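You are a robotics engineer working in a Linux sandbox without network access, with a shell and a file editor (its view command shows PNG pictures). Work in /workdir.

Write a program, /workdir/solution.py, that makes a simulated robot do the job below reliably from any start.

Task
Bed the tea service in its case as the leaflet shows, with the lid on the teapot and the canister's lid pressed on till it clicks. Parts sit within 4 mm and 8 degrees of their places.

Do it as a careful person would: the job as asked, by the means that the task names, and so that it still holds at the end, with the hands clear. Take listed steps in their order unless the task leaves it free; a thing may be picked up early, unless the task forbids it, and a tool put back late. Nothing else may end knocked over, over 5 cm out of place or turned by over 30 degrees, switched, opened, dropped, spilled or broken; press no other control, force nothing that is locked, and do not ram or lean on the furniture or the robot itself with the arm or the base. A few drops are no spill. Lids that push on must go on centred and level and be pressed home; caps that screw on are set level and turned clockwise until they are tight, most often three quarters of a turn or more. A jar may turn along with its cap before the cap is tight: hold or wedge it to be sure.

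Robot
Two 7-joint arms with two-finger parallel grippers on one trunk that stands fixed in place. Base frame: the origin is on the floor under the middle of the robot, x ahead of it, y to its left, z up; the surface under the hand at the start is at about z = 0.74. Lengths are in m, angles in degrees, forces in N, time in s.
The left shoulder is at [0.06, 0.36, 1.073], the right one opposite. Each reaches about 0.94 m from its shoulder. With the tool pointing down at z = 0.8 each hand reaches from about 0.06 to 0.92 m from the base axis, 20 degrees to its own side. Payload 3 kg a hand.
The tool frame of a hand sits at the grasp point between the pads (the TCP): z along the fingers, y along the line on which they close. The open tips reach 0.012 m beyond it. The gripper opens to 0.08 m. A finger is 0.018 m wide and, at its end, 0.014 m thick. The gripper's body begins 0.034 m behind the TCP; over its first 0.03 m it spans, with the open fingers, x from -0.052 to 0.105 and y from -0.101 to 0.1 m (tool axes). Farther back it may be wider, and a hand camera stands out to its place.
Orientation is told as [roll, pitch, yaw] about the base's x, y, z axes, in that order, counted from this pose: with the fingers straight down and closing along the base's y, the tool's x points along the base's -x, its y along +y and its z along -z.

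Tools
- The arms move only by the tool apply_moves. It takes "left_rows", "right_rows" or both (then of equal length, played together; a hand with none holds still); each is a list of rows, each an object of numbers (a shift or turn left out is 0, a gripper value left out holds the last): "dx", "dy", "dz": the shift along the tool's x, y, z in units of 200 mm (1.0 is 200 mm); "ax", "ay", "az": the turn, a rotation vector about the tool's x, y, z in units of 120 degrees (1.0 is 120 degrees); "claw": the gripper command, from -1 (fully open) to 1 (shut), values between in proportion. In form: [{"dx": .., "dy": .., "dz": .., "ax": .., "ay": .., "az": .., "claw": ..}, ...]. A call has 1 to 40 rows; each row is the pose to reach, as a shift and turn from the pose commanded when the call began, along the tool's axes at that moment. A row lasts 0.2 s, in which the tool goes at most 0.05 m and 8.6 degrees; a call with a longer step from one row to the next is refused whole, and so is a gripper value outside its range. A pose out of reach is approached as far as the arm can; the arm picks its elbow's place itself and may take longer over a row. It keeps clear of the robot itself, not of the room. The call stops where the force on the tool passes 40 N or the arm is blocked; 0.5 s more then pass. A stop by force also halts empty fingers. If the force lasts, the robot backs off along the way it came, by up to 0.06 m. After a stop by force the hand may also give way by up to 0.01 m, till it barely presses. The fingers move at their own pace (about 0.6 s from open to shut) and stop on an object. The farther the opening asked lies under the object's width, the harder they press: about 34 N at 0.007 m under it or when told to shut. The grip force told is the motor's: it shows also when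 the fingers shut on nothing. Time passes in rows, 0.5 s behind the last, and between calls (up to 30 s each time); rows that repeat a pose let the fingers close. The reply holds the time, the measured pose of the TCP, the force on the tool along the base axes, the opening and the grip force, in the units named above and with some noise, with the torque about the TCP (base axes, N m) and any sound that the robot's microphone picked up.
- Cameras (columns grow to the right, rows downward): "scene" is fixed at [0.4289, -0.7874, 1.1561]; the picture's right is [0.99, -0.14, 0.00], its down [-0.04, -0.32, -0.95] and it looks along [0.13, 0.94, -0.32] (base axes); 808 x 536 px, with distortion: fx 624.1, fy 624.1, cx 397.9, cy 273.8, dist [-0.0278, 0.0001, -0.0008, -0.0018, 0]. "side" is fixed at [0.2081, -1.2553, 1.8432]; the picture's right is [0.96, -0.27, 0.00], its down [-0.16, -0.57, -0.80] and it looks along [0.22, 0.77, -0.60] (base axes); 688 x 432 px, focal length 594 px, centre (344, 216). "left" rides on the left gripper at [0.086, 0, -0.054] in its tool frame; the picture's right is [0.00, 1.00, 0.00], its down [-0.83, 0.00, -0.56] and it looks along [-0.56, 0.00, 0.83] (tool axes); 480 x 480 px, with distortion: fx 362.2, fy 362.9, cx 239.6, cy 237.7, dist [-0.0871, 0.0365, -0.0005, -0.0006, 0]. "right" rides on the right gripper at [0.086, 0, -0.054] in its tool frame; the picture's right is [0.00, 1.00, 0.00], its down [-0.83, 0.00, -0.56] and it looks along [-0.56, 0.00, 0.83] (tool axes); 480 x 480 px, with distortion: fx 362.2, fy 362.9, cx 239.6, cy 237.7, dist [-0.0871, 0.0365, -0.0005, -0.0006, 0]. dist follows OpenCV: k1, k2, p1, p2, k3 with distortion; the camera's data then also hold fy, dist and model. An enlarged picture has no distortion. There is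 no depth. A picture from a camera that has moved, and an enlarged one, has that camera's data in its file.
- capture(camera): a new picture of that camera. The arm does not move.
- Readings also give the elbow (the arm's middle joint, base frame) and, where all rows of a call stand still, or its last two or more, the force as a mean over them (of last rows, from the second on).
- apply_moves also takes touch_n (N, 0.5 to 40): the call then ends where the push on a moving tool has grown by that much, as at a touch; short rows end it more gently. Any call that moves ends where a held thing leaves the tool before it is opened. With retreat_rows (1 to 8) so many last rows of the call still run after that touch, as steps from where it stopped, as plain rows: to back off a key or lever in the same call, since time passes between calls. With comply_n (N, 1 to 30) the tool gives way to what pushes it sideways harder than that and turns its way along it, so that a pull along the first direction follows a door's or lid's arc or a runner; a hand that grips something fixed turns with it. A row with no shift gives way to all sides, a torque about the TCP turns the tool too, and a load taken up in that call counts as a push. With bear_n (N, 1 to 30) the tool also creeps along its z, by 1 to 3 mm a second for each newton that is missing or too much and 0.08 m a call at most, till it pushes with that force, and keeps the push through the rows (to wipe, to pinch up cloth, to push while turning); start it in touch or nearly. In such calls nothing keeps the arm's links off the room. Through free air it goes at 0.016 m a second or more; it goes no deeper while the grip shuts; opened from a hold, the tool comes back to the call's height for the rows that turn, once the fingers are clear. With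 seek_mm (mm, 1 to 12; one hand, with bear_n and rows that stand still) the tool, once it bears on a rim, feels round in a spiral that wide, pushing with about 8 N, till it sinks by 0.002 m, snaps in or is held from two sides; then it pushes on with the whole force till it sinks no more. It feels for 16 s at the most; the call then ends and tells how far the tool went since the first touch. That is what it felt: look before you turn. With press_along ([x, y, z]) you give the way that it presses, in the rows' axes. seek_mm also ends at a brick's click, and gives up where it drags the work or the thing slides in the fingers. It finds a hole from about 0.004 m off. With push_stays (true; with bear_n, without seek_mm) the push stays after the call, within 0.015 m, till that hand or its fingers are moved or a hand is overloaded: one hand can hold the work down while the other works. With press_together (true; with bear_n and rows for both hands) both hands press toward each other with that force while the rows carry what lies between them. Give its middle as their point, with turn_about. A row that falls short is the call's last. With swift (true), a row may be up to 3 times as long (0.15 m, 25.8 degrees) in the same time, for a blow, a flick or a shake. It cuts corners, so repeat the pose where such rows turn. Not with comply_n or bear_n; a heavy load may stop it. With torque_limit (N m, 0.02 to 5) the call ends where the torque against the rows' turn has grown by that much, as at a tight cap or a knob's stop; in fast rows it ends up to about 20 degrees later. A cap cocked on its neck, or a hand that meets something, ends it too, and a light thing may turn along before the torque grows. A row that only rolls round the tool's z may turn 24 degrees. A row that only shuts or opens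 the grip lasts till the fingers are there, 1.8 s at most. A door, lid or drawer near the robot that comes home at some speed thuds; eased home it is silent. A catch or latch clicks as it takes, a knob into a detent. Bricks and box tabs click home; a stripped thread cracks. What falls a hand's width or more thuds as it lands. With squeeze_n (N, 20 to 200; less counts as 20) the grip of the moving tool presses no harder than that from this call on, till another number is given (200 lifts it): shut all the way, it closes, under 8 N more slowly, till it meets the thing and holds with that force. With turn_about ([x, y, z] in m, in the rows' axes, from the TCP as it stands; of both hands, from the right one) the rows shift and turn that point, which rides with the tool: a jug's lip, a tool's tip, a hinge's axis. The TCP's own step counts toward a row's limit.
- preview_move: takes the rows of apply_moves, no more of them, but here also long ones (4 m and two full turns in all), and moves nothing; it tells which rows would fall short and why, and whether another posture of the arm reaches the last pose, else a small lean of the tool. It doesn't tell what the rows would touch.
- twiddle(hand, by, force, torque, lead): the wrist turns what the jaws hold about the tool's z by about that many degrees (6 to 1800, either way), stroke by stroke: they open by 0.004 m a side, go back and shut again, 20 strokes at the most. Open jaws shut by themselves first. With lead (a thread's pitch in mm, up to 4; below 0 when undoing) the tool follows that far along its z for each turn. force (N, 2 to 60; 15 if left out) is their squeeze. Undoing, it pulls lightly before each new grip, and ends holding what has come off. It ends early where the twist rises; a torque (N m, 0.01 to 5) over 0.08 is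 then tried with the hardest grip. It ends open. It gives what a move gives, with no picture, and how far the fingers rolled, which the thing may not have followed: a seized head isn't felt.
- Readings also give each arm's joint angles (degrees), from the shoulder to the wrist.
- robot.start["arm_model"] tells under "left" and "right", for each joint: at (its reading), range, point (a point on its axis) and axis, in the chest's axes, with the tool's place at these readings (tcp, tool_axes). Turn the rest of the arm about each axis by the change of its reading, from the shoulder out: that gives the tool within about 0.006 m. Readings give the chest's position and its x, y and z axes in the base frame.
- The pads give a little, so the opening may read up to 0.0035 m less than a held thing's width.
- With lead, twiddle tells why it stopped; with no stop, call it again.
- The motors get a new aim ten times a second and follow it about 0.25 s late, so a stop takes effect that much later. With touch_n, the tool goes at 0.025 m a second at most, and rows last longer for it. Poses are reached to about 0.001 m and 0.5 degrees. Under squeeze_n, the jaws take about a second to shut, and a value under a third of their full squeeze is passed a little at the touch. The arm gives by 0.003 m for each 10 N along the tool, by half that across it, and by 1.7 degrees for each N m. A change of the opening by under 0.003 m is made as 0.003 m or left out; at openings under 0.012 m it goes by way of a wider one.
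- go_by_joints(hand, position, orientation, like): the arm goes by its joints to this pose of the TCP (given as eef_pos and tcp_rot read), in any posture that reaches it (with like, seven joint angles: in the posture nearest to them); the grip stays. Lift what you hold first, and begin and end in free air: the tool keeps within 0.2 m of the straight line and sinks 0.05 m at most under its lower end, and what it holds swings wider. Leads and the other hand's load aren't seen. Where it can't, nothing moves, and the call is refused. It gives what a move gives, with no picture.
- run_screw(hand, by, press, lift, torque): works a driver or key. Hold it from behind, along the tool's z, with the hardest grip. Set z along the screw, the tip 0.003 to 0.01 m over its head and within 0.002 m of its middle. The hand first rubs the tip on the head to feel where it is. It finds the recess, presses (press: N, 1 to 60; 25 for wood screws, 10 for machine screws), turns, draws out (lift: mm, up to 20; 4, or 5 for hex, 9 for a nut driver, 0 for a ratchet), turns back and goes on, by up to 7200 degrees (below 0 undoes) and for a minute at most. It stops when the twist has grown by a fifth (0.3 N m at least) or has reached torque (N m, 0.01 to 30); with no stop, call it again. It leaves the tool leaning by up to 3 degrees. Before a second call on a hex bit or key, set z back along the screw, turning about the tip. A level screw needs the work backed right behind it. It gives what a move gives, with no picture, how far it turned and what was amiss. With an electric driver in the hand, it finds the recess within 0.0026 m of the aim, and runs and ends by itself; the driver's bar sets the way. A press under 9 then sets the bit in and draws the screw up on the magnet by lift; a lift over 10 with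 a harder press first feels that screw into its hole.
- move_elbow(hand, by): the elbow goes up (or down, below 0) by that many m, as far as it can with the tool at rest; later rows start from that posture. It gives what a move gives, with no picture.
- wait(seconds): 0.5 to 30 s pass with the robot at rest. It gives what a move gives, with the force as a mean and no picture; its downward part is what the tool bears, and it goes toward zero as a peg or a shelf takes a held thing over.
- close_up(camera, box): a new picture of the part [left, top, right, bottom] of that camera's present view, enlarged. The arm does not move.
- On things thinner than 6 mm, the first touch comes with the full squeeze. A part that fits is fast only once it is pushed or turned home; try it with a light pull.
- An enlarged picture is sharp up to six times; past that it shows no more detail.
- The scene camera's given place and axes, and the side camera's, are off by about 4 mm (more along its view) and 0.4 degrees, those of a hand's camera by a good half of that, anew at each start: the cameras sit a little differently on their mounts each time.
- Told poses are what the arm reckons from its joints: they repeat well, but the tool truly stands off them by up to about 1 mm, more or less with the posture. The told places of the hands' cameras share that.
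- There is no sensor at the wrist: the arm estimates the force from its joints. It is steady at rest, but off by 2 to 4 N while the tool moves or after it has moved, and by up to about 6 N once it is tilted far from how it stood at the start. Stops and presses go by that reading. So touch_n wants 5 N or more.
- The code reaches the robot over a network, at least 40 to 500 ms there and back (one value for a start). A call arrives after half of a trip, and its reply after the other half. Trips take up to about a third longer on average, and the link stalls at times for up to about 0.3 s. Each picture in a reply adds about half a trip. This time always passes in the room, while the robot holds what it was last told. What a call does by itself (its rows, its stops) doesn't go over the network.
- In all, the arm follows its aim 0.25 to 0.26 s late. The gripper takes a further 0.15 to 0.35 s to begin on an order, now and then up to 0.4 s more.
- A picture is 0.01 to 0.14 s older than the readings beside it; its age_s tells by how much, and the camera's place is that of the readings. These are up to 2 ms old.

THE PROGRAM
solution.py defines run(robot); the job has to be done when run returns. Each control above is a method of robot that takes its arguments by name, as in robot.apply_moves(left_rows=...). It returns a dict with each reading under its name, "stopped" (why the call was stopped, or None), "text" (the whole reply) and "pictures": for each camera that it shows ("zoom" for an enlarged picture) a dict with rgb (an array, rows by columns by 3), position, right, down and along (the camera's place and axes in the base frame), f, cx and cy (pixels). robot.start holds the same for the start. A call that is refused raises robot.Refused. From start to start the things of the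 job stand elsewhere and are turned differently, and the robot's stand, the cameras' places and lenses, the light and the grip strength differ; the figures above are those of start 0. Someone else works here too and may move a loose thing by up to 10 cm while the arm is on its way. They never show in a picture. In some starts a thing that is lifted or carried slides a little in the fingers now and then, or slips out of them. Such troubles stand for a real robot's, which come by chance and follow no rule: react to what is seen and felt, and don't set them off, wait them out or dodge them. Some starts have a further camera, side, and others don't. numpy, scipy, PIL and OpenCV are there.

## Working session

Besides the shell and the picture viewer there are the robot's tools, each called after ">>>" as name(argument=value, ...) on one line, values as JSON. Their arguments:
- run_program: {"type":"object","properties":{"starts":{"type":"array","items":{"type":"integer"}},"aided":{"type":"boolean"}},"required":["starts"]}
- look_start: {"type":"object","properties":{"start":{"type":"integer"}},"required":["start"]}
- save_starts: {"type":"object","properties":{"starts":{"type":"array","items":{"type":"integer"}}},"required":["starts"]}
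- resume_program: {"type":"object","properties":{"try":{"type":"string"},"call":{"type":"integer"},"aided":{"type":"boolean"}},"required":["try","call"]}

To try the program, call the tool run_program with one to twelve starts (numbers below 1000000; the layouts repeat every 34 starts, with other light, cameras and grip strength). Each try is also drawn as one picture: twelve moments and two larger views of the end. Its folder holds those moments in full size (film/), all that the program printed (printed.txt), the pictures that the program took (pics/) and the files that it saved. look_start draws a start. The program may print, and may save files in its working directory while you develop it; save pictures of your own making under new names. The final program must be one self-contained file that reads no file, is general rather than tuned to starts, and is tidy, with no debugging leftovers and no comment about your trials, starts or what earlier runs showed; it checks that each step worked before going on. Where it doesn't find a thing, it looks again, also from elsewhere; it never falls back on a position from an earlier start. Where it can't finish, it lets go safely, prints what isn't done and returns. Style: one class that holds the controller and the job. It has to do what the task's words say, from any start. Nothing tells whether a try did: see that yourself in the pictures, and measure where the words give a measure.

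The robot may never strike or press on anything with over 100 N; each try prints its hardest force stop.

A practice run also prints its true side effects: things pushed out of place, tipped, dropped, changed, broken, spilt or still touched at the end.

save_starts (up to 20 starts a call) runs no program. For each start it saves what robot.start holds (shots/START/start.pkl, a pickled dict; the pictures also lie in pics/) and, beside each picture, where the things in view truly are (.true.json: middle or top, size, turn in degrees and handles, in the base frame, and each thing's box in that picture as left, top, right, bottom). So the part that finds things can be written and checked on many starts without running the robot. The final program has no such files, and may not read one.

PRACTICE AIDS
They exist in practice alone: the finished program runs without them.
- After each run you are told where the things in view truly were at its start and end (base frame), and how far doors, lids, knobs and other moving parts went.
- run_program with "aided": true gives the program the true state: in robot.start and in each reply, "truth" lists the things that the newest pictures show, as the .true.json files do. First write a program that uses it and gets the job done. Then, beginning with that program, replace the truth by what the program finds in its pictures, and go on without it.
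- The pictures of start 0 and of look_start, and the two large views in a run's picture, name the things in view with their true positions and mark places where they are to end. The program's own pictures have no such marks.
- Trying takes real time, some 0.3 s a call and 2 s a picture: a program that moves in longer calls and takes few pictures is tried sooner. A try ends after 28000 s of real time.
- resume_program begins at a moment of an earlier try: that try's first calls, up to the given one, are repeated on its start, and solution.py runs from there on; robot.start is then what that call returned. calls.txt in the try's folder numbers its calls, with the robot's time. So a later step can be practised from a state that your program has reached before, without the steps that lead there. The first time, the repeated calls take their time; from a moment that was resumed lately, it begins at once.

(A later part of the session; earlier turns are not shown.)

```bash
cd /workdir; head -c 3000 runs/004_start0/printed.txt; cat > tools/mont.py <<'EOF'
import sys
from PIL import Image, ImageDraw
out=sys.argv[1]; cols=int(sys.argv[2]); w=int(sys.argv[3]); fs=sys.argv[4:]
ims=[Image.open(f).convert('RGB') for f in fs]
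ims=[i.resize((w,int(i.height*w/i.width)),Image.LANCZOS) for i in ims]
h=max(i.height for i in ims); rows=(len(ims)+cols-1)//cols
W=Image.new('RGB',(cols*w,rows*h))
for k,i in enumerate(ims):
    ImageDraw.Draw(i).text((3,3),fs[k].split('/')[-1],fill=(255,0,255)); W.paste(i,((k%cols)*w,(k//cols)*h))
W.save(out)
EOF
cd runs/004_start0; python3 ../../tools/mont.py ../../view/m.png 2 808 hand_a.png hand_b.png fing_a.png fing_b.png;  python3 ../../tools/mont.py ../../view/m2.png 4 400 {pot,plid,pitcher,gcup,wcup,can,scoop,clid}_{top,side}.png
```

```text
right [ 0.55 -0.25  0.95] [0.5493, -0.2498, 0.9493] [0.1, -0.1, 0.0] None []
right [ 0.55 -0.1   0.95] [0.5502, -0.0995, 0.9498] [-0.2, 0.0, -7.9] None []
right [ 0.55 -0.1   0.95] [0.5499, -0.0997, 0.9499] [0.0, 0.2, 82.1] None []
right [ 0.4  -0.4   1.05] [0.4001, -0.4003, 1.0493] [0.3, 0.1, -0.1] None []
left [0.4597 0.336  0.929 ] [0.4603, 0.336, 0.9293] [0.2, 34.3, 0.1] None []
left [0.3155 0.3324 0.8869] [0.3469, 0.3334, 0.8956] [0.1, -8.3, 1.7] None []
left [0.3155 0.3324 0.9669] [0.363, 0.3338, 0.9744] [-0.3, 11.4, -0.3] None []
left [0.4  0.4  1.05] [0.463, 0.4, 1.0384] [-0.3, 11.6, -0.3] None []
right [ 0.5117 -0.158   0.918 ] [0.5112, -0.1588, 0.9186] [-0.2, 34.2, -0.1] None []
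right [ 0.3484 -0.158   0.8715] [0.3483, -0.1595, 0.8724] [0.2, -25.4, 0.0] None []
right [ 0.3484 -0.158   0.9515] [0.3485, -0.1582, 0.9505] [-0.1, -0.1, 0.2] None []
left [0.4  0.4  1.05] [0.463, 0.4, 1.0383] [-0.3, 11.6, -0.3] None []
right [ 0.7757 -0.142   0.935 ] [0.7189, -0.1446, 0.937] [0.2, 29.6, -0.1] None []
right [ 0.6124 -0.142   0.8885] [0.5596, -0.1444, 0.8773] [0.1, -29.7, 0.2] None []
right [ 0.6124 -0.142   0.9685] [0.5529, -0.1446, 0.957] [0.0, -4.7, -0.1] None []
left [0.4  0.4  1.05] [0.4633, 0.3999, 1.0379] [-0.3, 11.6, -0.3] None []
right [ 0.7257 -0.223   0.925 ] [0.6695, -0.2246, 0.9235] [0.1, 29.4, 0.1] None []
right [ 0.5624 -0.223   0.8785] [0.5108, -0.2257, 0.8633] [0.3, -29.7, -0.2] None []
right [ 0.5624 -0.223   0.9585] [0.5047, -0.2253, 0.9436] [-0.1, -4.7, 0.0] None []
right [ 0.4  -0.4   1.05] [0.3344, -0.4018, 1.0213] [0.2, -5.0, 0.1] None []
left [0.6977 0.352  0.925 ] [0.7026, 0.3553, 0.8736] [-0.1, 42.5, -0.5] None []
left [0.5344 0.352  0.8785] [0.5352, 0.3556, 0.851] [-0.4, -16.6, -0.5] None []
left [0.5344 0.352  0.9585] [0.5473, 0.3568, 0.9303] [-0.3, 8.4, -0.4] None []
right [ 0.4  -0.4   1.05] [0.3352, -0.4016, 1.0214] [0.0, -4.8, 0.1] None []
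left [0.7447 0.156  0.933 ] [0.7102, 0.1964, 0.8861] [-0.2, 35.7, -0.5] None []
left [0.5814 0.156  0.8865] [0.5453, 0.1991, 0.8447] [-0.2, -23.4, -0.3] None []
left [0.5814 0.156  0.9665] [0.5481, 0.1986, 0.9246] [-0.2, 1.8, -0.3] None []
left [0.4  0.4  1.05] [0.3709, 0.4432, 1.0118] [-0.5, 1.5, -0.4] None []
right [ 0.6167 -0.148   0.915 ] [0.5622, -0.15, 0.9039] [-0.2, 29.7, -0.1] None []
right [ 0.4534 -0.148   0.8685] [0.403, -0.1502, 0.8456] [-0.1, -29.8, 0.1] None []
right [ 0.4534 -0.148   0.9485] [0.3965, -0.1501, 0.9246] [-0.1, -4.5, -0.1] None []
right [ 0.4  -0.4   1.05] [0.335, -0.4018, 1.0216] [0.2, -4.7, 0.1] None []
left [0.6767 0.436  0.913 ] [0.6428, 0.4774, 0.8672] [-0.4, 36.1, -0.6] None []
left [0.5134 0.436  0.8665] [0.4791, 0.4777, 0.8258] [-0.3, -23.4, -0.4] None []
left [0.5134 0.436  0.9465] [0.4811, 0.4791, 0.9052] [-0.3, 1.8, -0.4] None []
right [ 0.4  -0.4   1.05] [0.3351, -0.4023, 1.0216] [-0.1, -4.6, -0.1] None []
left [0.4969 0.0681 1.02  ] [0.464, 0.111, 0.9809] [-0.4, 35.6, -17.6] None []
left [0.3467 0.114  1.0167] [0.3144, 0.1587, 0.9822] [-1
```

View /workdir/view/m.png

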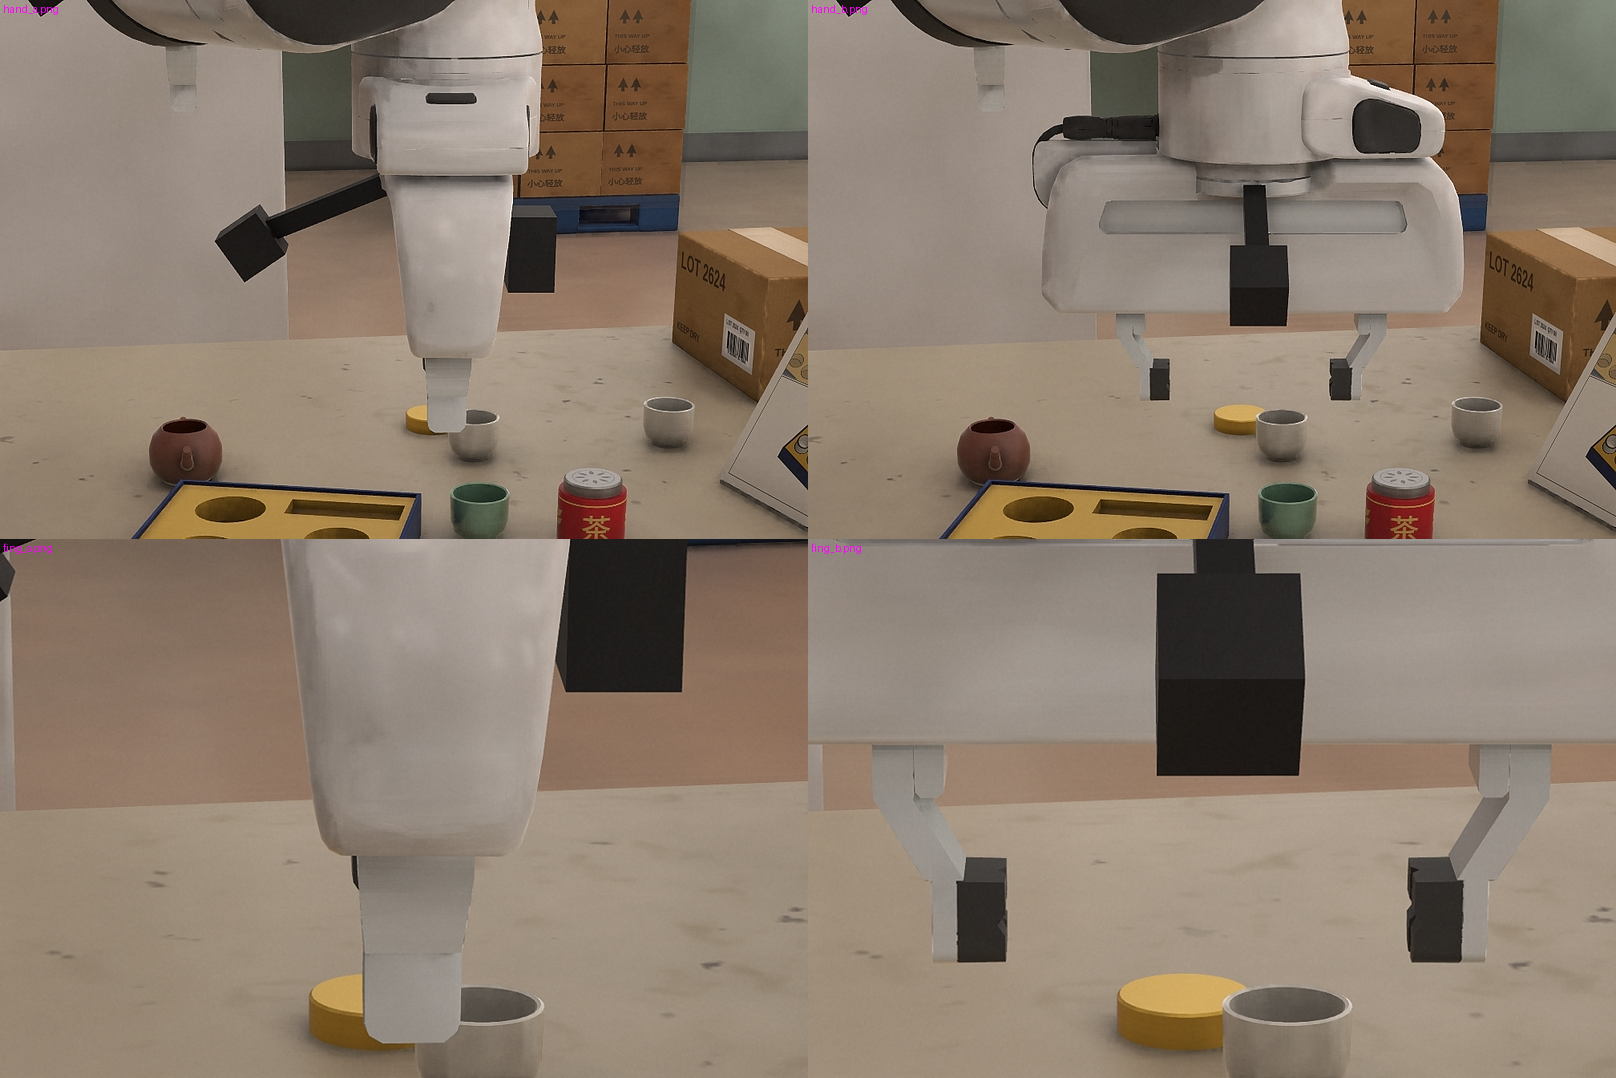

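View /workdir/view/m2.png

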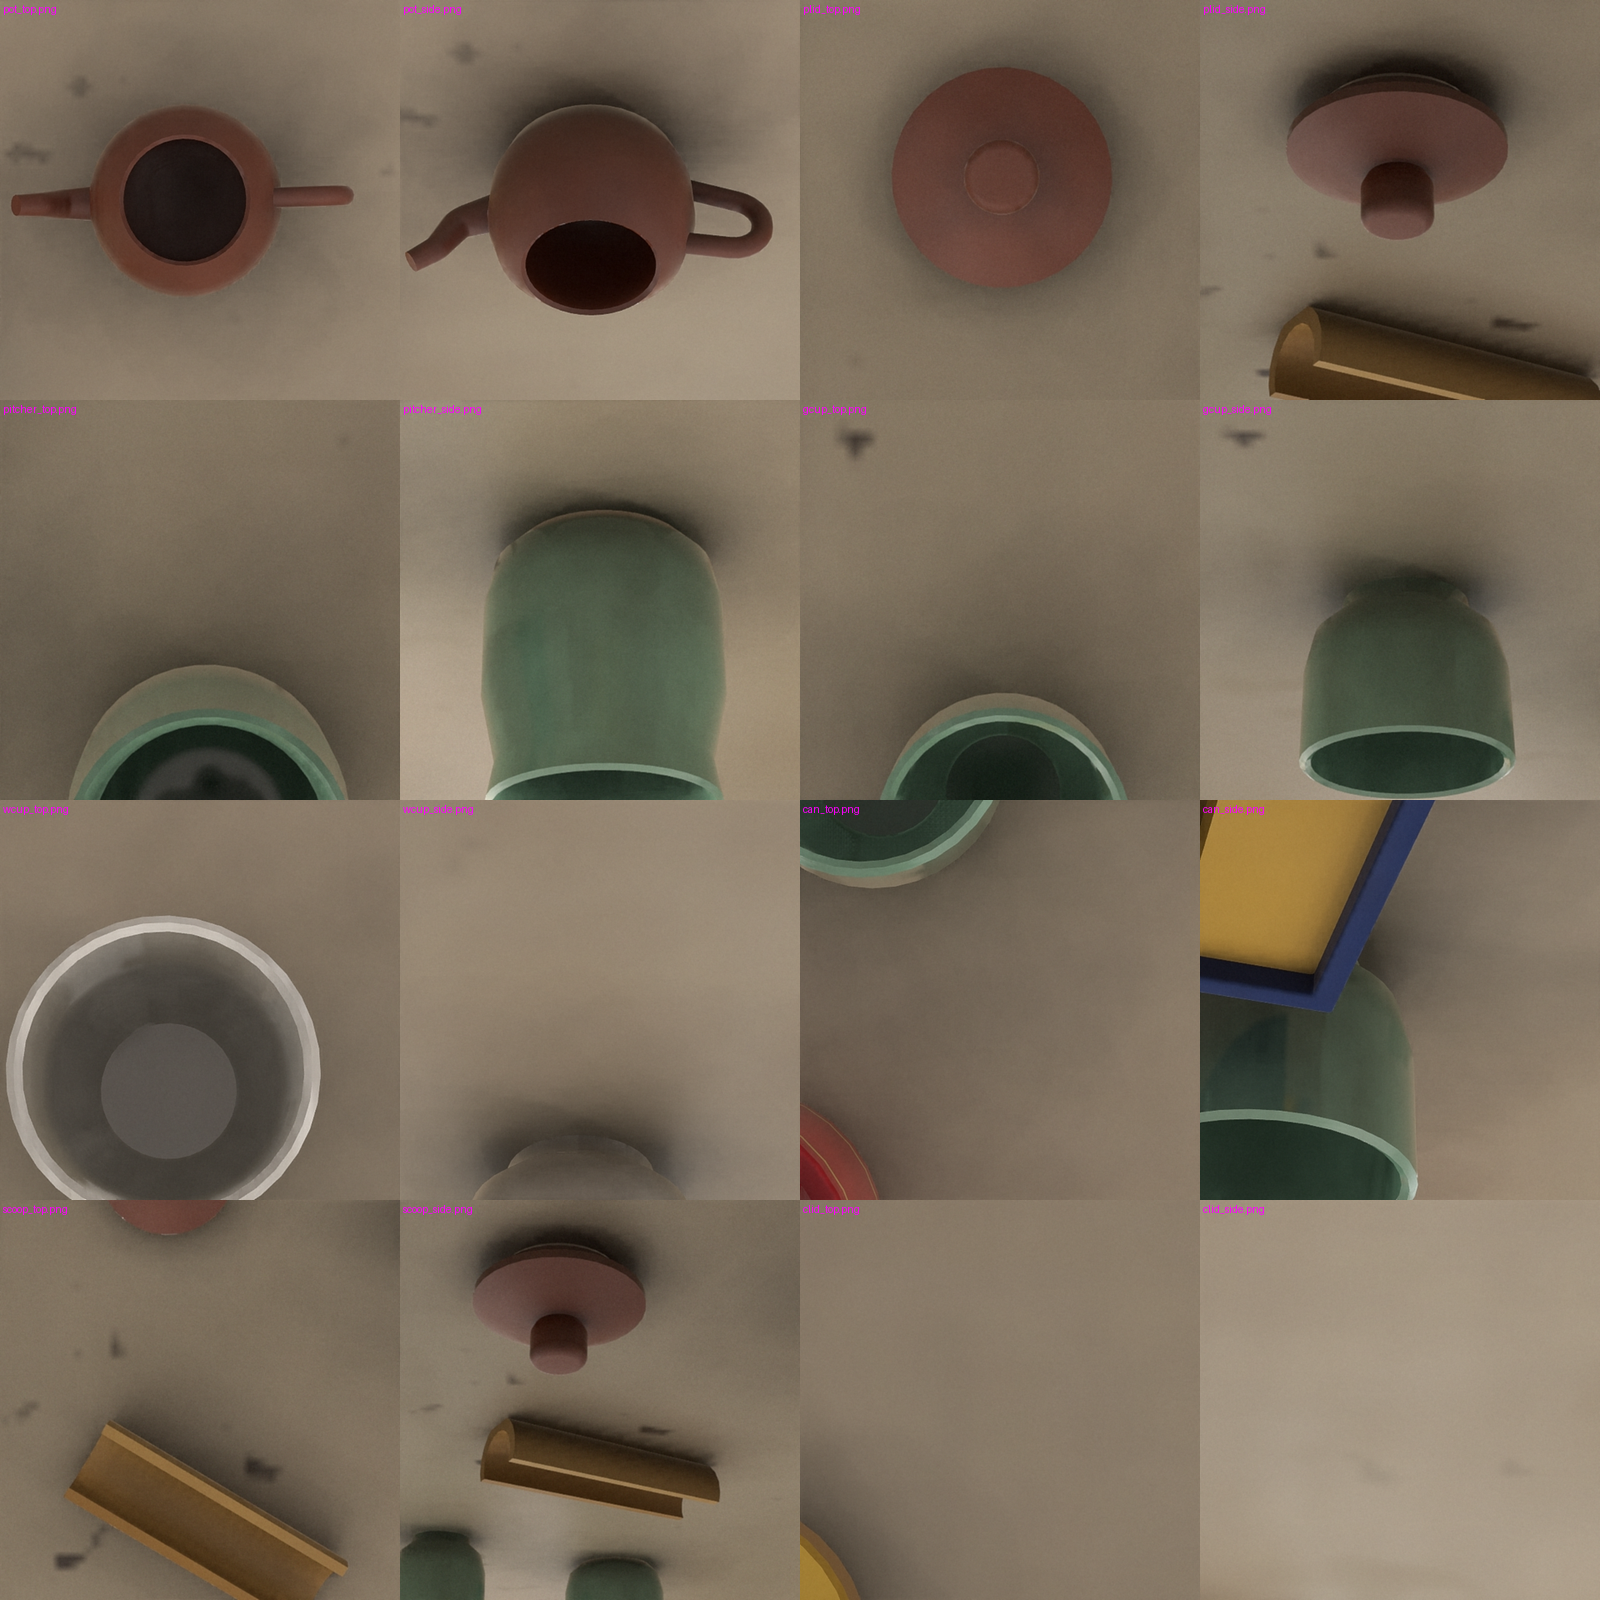

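```bash
cd /workdir; cat > tools/explore_head.py <<'EOF'
import numpy as np, pickle, math
from scipy.spatial.transform import Rotation as Rot
from PIL import Image
R0=np.diag([-1.,1,-1])
def rot(rpy): return Rot.from_euler('xyz',rpy,degrees=True).as_matrix()@R0
CAM=np.array([0.086,0,-0.054]); AL=np.array([-0.5623,0,0.827])
def proj(p,X):
    d=np.array(X)-p['position']; z=d@p['along']; return p['cx']+p['f']*(d@p['right'])/z,p['cy']+p['f']*(d@p['down'])/z,p['f']/z
class C:
    def __init__(s,r):
        s.r=r; s.last=r.start; s.pics={}
    def pose(s,h): return np.array(s.last[h+'_eef_pos']),rot(s.last[h+'_tcp_rot'])
    def rows(s,h,p,R,step=0.04,claw=None,hold=0):
        p0,R0_=s.pose(h)
        d=R0_.T@(np.array(p)-p0); a=Rot.from_matrix(R0_.T@R).as_rotvec(degrees=True)
        n=max(1,math.ceil(np.linalg.norm(d)/step),math.ceil(np.linalg.norm(a)/8))
        rows=[dict(zip(('dx','dy','dz','ax','ay','az'),map(float,np.r_[d/0.2,a/120]*(i+1)/n))) for i in range(n)]
        rows+= [dict(rows[-1]) for _ in range(hold)]
        if claw is not None:
            for r in rows: r['claw']=claw
        return rows
    def extra(s): return [l for l in s.last['text'].split('\n') if not l.startswith(('left_','right_','chest','t:','left joints','right joints'))]
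    def go(s,h,p,R,step=0.04,claw=None,hold=0,**k):
        s.last=s.r.apply_moves(**{h+'_rows':s.rows(h,p,R,step,claw,hold)},**k)
        s.say(h,p)
    def say(s,h,p=''):
        L=s.last
        print(L['t'],h[0],np.round(p,4) if len(p) else '',L[h+'_eef_pos'],L[h+'_tcp_rot'],'F',L[h+'_wrist_force'],'w',L[h+'_gripper_width'],L[h+'_gripper_force'],L['stopped'] or '',s.extra() or '')
    def aim(s,h,t,dist,rpy):
        R=rot(rpy); p=np.array(t)-R@(CAM+AL*dist); s.go(h,p,R,hold=2)
    def shot(s,n,cam,box=None):
        r=s.r.capture(camera=cam) if box is None else s.r.close_up(camera=cam,box=[int(b) for b in box])
        p=list(r['pictures'].values())[0]; s.pics[n]=dict(p,reply={k:v for k,v in r.items() if k!='pictures'},last=s.last)
        Image.fromarray(p['rgb']).save(n+'.png')
    def zoom(s,n,h,X,rad):
        p,R=s.pose(h); cam=dict(position=p+R@CAM,along=R@AL,right=R[:,1],down=R@np.array([-.827,0,-.5623]),f=362.2,cx=239.6,cy=237.7)
        u,v,k=proj(cam,X); w=min(239,max(40,rad*k)); u=np.clip(u,w,480-w); v=np.clip(v,w,480-w)
        s.shot(n,h,[u-w,v-w,u+w,v+w])
EOF
cat tools/explore_head.py > solution.py; cat >> solution.py <<'EOF'
def run(robot):
    c=C(robot)
    T={'pot':[0.419,0.336,0.762],'plid':[0.471,-0.158,0.751],'pitcher':[0.735,-0.142,0.768],'gcup':[0.685,-0.223,0.758],'wcup':[0.657,0.352,0.758],'can':[0.704,0.156,0.766],'scoop':[0.576,-0.148,0.748],'clid':[0.636,0.436,0.746]}
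    r=robot.preview_move(left_rows=c.rows('left',[0.95,0.3,0.8],rot([0,0,0]),step=0.1)); print(r)
    r=robot.preview_move(left_rows=c.rows('left',[0.6,0.3,0.8],rot([0,0,170]),step=0.1)); print(r)
    r=robot.preview_move(left_rows=c.rows('left',[0.6,0.3,0.8],rot([0,0,-170]),step=0.1)); print(r)
    for h,o in (('right','left'),('left','right')):
      c.go(o,[0.4,0.4 if o=='left' else -0.4,1.05],rot([0,0,0]))
      for n,t in T.items():
        if (t[1]>0)!=(h=='left'): continue
        w=0.06 if n in('pot','scoop') else 0.038
        side={'pot':[0,-12,2],'plid':[0,-30,-10],'clid':[0,-30,10],'can':[0,-22,-60],'scoop':[0,-25,-31],'pitcher':[0,-30,-10]}.get(n,[0,-30,0])
        for tag,rpy,d in (('top',[0,34.2,0],0.26),('side',side,0.26 if n!='can' else 0.32)):
            c.aim(h,t,d,rpy); c.zoom(n+'_'+tag,h,t,w)
        c.go(h,c.pose(h)[0]+[0,0,0.08],rot([0,0,0]))
    for i,(rpy,d) in enumerate((([0,34.2,-17],0.34),([0,0,-17],0.36),([0,0,-90],0.36),([0,10,50],0.36))):
        c.aim('left',[0.458,0.08,0.773],d,rpy); c.shot(f'case{i}','left')
        a=np.radians(73); Rc=np.array([[np.cos(a),-np.sin(a),0],[np.sin(a),np.cos(a),0],[0,0,1]])
        for j,x in enumerate((-0.08,0.08)):
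            c.zoom(f'case{i}_{j}','left',np.array([0.458,0.08,0.77])+Rc@[x,0,0],0.105)
    c.aim('left',[0.458,0.08,0.773],0.3,[0,15,-17])
    for j,x in enumerate(((-0.08,0.04),(0.02,0.04),(0.1,0.04),(-0.08,-0.04),(0.02,-0.04),(0.1,-0.04))):
        c.zoom(f'pk_{j}','left',np.array([0.458,0.08,0.77])+Rc@[x[0],x[1],0],0.06)
    pickle.dump(c.pics,open('pics.pkl','wb'))
EOF
```

```text
(no output)
```

>>> run_program(starts=[0], aided=true)

```text
start 0: the program ran to its end; ended at 107 s after 68 calls; force stops 0; side effects: none; picture: runs/005_start0/film.png
truly, at the start (base frame, m): tea service case middle [0.458, 0.08, 0.756], turned 73.0 degrees; clay teapot middle [0.419, 0.336, 0.762], turned -88.0 degrees; clay teapot lid middle [0.471, -0.158, 0.751], turned -59.0 degrees; celadon pitcher middle [0.735, -0.142, 0.768], turned 77.0 degrees; tasting cup middle [0.828, 0.361, 0.758], turned 142.0 degrees; tasting cup middle [0.628, 0.18, 0.758], turned 79.0 degrees; tasting cup middle [0.685, -0.223, 0.758], turned -157.0 degrees; tasting cup middle [0.657, 0.352, 0.758], turned -123.0 degrees; sealed tea canister middle [0.704, 0.156, 0.766], turned 38.0 degrees; bamboo scoop middle [0.576, -0.148, 0.748], turned -31.0 degrees; tea canister lid middle [0.636, 0.436, 0.746], turned -113.0 degrees
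truly, at the end (base frame, m): tea service case middle [0.458, 0.08, 0.756], turned 73.0 degrees; clay teapot middle [0.419, 0.336, 0.762], turned -88.0 degrees; clay teapot lid middle [0.471, -0.158, 0.751], turned -59.0 degrees; celadon pitcher middle [0.735, -0.142, 0.768], turned 77.0 degrees; tasting cup middle [0.828, 0.361, 0.758], turned 142.0 degrees; tasting cup middle [0.628, 0.18, 0.758], turned 79.0 degrees; tasting cup middle [0.685, -0.223, 0.758], turned -157.0 degrees; tasting cup middle [0.657, 0.352, 0.758], turned -123.0 degrees; sealed tea canister middle [0.704, 0.156, 0.766], turned 38.0 degrees; bamboo scoop middle [0.576, -0.148, 0.748], turned -31.0 degrees; tea canister lid middle [0.636, 0.436, 0.746], turned -113.0 degrees
2 r [ 0.6167 -0.148   0.915 ] [0.6173, -0.1481, 0.9147] [0.1, 34.3, -0.1] F [-1.0, -0.1, -0.5] w 0.08 0.0  
40.0 r [ 0.4709 -0.0849  0.8685] [0.4708, -0.0852, 0.8689] [0.0, -24.7, -30.8] F [2.2, 0.4, 1.2] w 0.08 0.0  
42.5 r [ 0.4708 -0.0852  0.9489] [0.4703, -0.0846, 0.9497] [0.1, -0.4, -0.2] F [0.3, 0.9, 0.1] w 0.08 0.0  
45.3 r [ 0.4  -0.4   1.05] [0.4004, -0.3997, 1.0508] [-0.1, 0.3, -0.1] F [0.5, 1.5, 0.7] w 0.08 0.0  
47.5 l [0.4597 0.336  0.929 ] [0.46, 0.336, 0.9283] [0.0, 34.2, -0.1] F [0.7, 0.4, -0.1] w 0.08 0.1  
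50.1 l [0.3267 0.3328 0.907 ] [0.3585, 0.334, 0.9126] [0.0, -1.2, 1.4] F [0.0, 0.0, 0.5] w 0.08 0.0  ['left hand out of reach, approached as far as the arm can: row 5 (row 5: joint 4 at its end (1 is at the shoulder); short by 0.01 m and 3.0 degrees)']
51.9 l [0.3585 0.334  0.9926] [0.3593, 0.334, 0.9929] [0.3, 0.2, 0.4] F [1.0, -1.0, -1.0] w 0.08 0.0  
55.0 l [0.6977 0.352  0.925 ] [0.6971, 0.3505, 0.9237] [-0.2, 34.1, -0.1] F [0.3, 0.0, -0.7] w 0.08 0.0  
58.6 l [0.5244 0.352  0.8673] [0.5248, 0.3523, 0.868] [-0.1, -29.7, -0.1] F [-1.6, -0.4, -0.6] w 0.08 0.2  
60.9 l [0.5248 0.3523 0.948 ] [0.5247, 0.3525, 0.9489] [0.0, 0.0, -0.3] F [-0.9, -0.7, 0.5] w 0.08 0.1  
63.8 l [0.7447 0.156  0.933 ] [0.7233, 0.1753, 0.9339] [0.0, 30.7, 0.1] F [0.5, -0.7, -0.9] w 0.08 0.0  ['left hand out of reach, approached as far as the arm can: row 8 (row 8: the arm is stretched; short by 0.029 m and 3.0 degrees)']
67.8 l [0.621  0.2998 0.9261] [0.6207, 0.3004, 0.9259] [0.0, -21.5, -60.0] F [-1.4, 0.0, -0.7] w 0.08 0.0  
70.8 l [0.6207 0.3004 1.0059] [0.6205, 0.301, 1.0065] [-0.3, -0.3, 0.3] F [0.4, -0.6, 0.6] w 0.08 0.0  
73.0 l [0.6767 0.436  0.913 ] [0.677, 0.4358, 0.9125] [0.0, 34.3, -0.3] F [1.5, -0.6, 0.4] w 0.08 0.0  
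77.0 l [0.5054 0.413  0.8553] [0.5049, 0.4123, 0.8556] [0.1, -29.9, 9.8] F [-1.7, -0.1, -0.7] w 0.08 0.0  
79.8 l [0.5049 0.4123 0.9356] [0.5056, 0.4123, 0.9355] [0.0, -0.2, 0.2] F [-0.1, -1.5, -0.6] w 0.08 0.1  
82.9 l [0.4969 0.0681 1.02  ] [0.4965, 0.0685, 1.0207] [0.0, 34.1, -17.2] F [0.8, -0.3, -0.7] w 0.08 0.1  
86.9 l [0.3467 0.114  1.0167] [0.3465, 0.1134, 1.0166] [0.0, 0.0, -16.8] F [-1.1, 0.8, 0.0] w 0.08 0.0  
92.0 l [0.458  0.1964 1.0167] [0.4586, 0.1965, 1.0168] [-0.4, -0.2, -89.8] F [-0.9, -0.7, -0.6] w 0.08 0.1  
98.7 l [0.4115 0.0246 1.0332] [0.4108, 0.025, 1.0328] [-0.2, 9.9, 49.7] F [-0.8, 1.3, 0.2] w 0.08 0.0  
103.5 l [0.4297 0.0887 0.9819] [0.4295, 0.0886, 0.982] [0.0, 15.1, -16.9] F [0.1, 0.1, 0.9] w 0.08 0.0
```

```bash
cd /workdir; head -c 2500 runs/005_start0/printed.txt; cd runs/005_start0; python3 ../../tools/mont.py ../../view/m2.png 4 400 {pot,plid,pitcher,gcup,wcup,can,scoop,clid}_{top,side}.png; python3 ../../tools/mont.py ../../view/m.png 4 440 case?.png case0_?.png  pk_?.png
```

```text
{'stopped': None, 'text': 'left hand would fall short: row 6 (row 6: the arm is stretched; short by 0.095 m and 0.0 degrees; no clear posture reaches the last pose from here)', 'left hand would fall short': 'row 6 (row 6: the arm is stretched; short by 0.095 m and 0.0 degrees; no clear posture reaches the last pose from here)', 'truth': [{'name': 'tea service case', 'centre': [0.458, 0.08, 0.756], 'size': [0.29, 0.18, 0.033], 'yaw': 73.0, 'tilt': 0, 'foot_top_z': [0.74, 0.773]}, {'name': 'clay teapot', 'centre': [0.419, 0.336, 0.762], 'size': [0.102, 0.057, 0.043], 'yaw': -88.0, 'tilt': 0, 'foot_top_z': [0.74, 0.783]}, {'name': 'clay teapot lid', 'centre': [0.471, -0.158, 0.751], 'size': [0.04, 0.04, 0.023], 'yaw': -59.0, 'tilt': 0, 'foot_top_z': [0.74,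 0.763]}, {'name': 'celadon pitcher', 'centre': [0.735, -0.142, 0.768], 'size': [0.05, 0.049, 0.056], 'yaw': 77.0, 'tilt': 0, 'foot_top_z': [0.74, 0.796]}, {'name': 'tasting cup', 'centre': [0.828, 0.361, 0.758], 'size': [0.043, 0.042, 0.035], 'yaw': 142.0, 'tilt': 0, 'foot_top_z': [0.74, 0.775]}, {'name': 'tasting cup', 'centre': [0.628, 0.18, 0.758], 'size': [0.043, 0.042, 0.035], 'yaw': 79.0, 'tilt': 0, 'foot_top_z': [0.74, 0.775]}, {'name': 'tasting cup', 'centre': [0.685, -0.223, 0.758], 'size': [0.043, 0.042, 0.035], 'yaw': -157.0, 'tilt': 0, 'foot_top_z': [0.74, 0.775]}, {'name': 'tasting cup', 'centre': [0.657, 0.352, 0.758], 'size': [0.043, 0.042, 0.035], 'yaw': -123.0, 'tilt': 0, 'foot_top_z': [0.74, 0.775]}, {'name': 'sealed tea canister', 'centre': [0.704, 0.156, 0.766], 'size': [0.048, 0.048, 0.052], 'yaw': 38.0, 'tilt': 0, 'foot_top_z': [0.74, 0.792]}, {'name': 'bamboo scoop', 'centre': [0.576, -0.148, 0.748], 'size': [0.026, 0.08, 0.016], 'yaw': -31.0, 'tilt': 0, 'foot_top_z': [0.74, 0.756]}, {'name': 'tea canister lid', 'centre': [0.636, 0.436, 0.746], 'size': [0.049, 0.049, 0.013], 'yaw': -113.0, 'tilt': 0, 'foot_top_z': [0.74, 0.753]}], 'pictures': {}}
{'stopped': None, 'text': 'left hand would fall short: row 21, 22 (row 21: joint 7 at its end (1 is at the shoulder); short by 0.004 m and 3.0 degrees; another posture of the arm reaches the last pose)', 'left hand would fall short': 'row 21, 22 (row 21: joint 7 at its end (1 is at the shoulder); short by 0.004 m and 3.0 degrees; another posture of the arm reaches the last pose)', 'truth': [{'name': 'tea service case', 'centre': [0.458, 0.08, 0.756], 'size': [0.29, 0.18, 0.033], 'yaw': 73.0, 'tilt': 0, 'foot_top_z': [0.74, 0.773]}, {'name': '
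```

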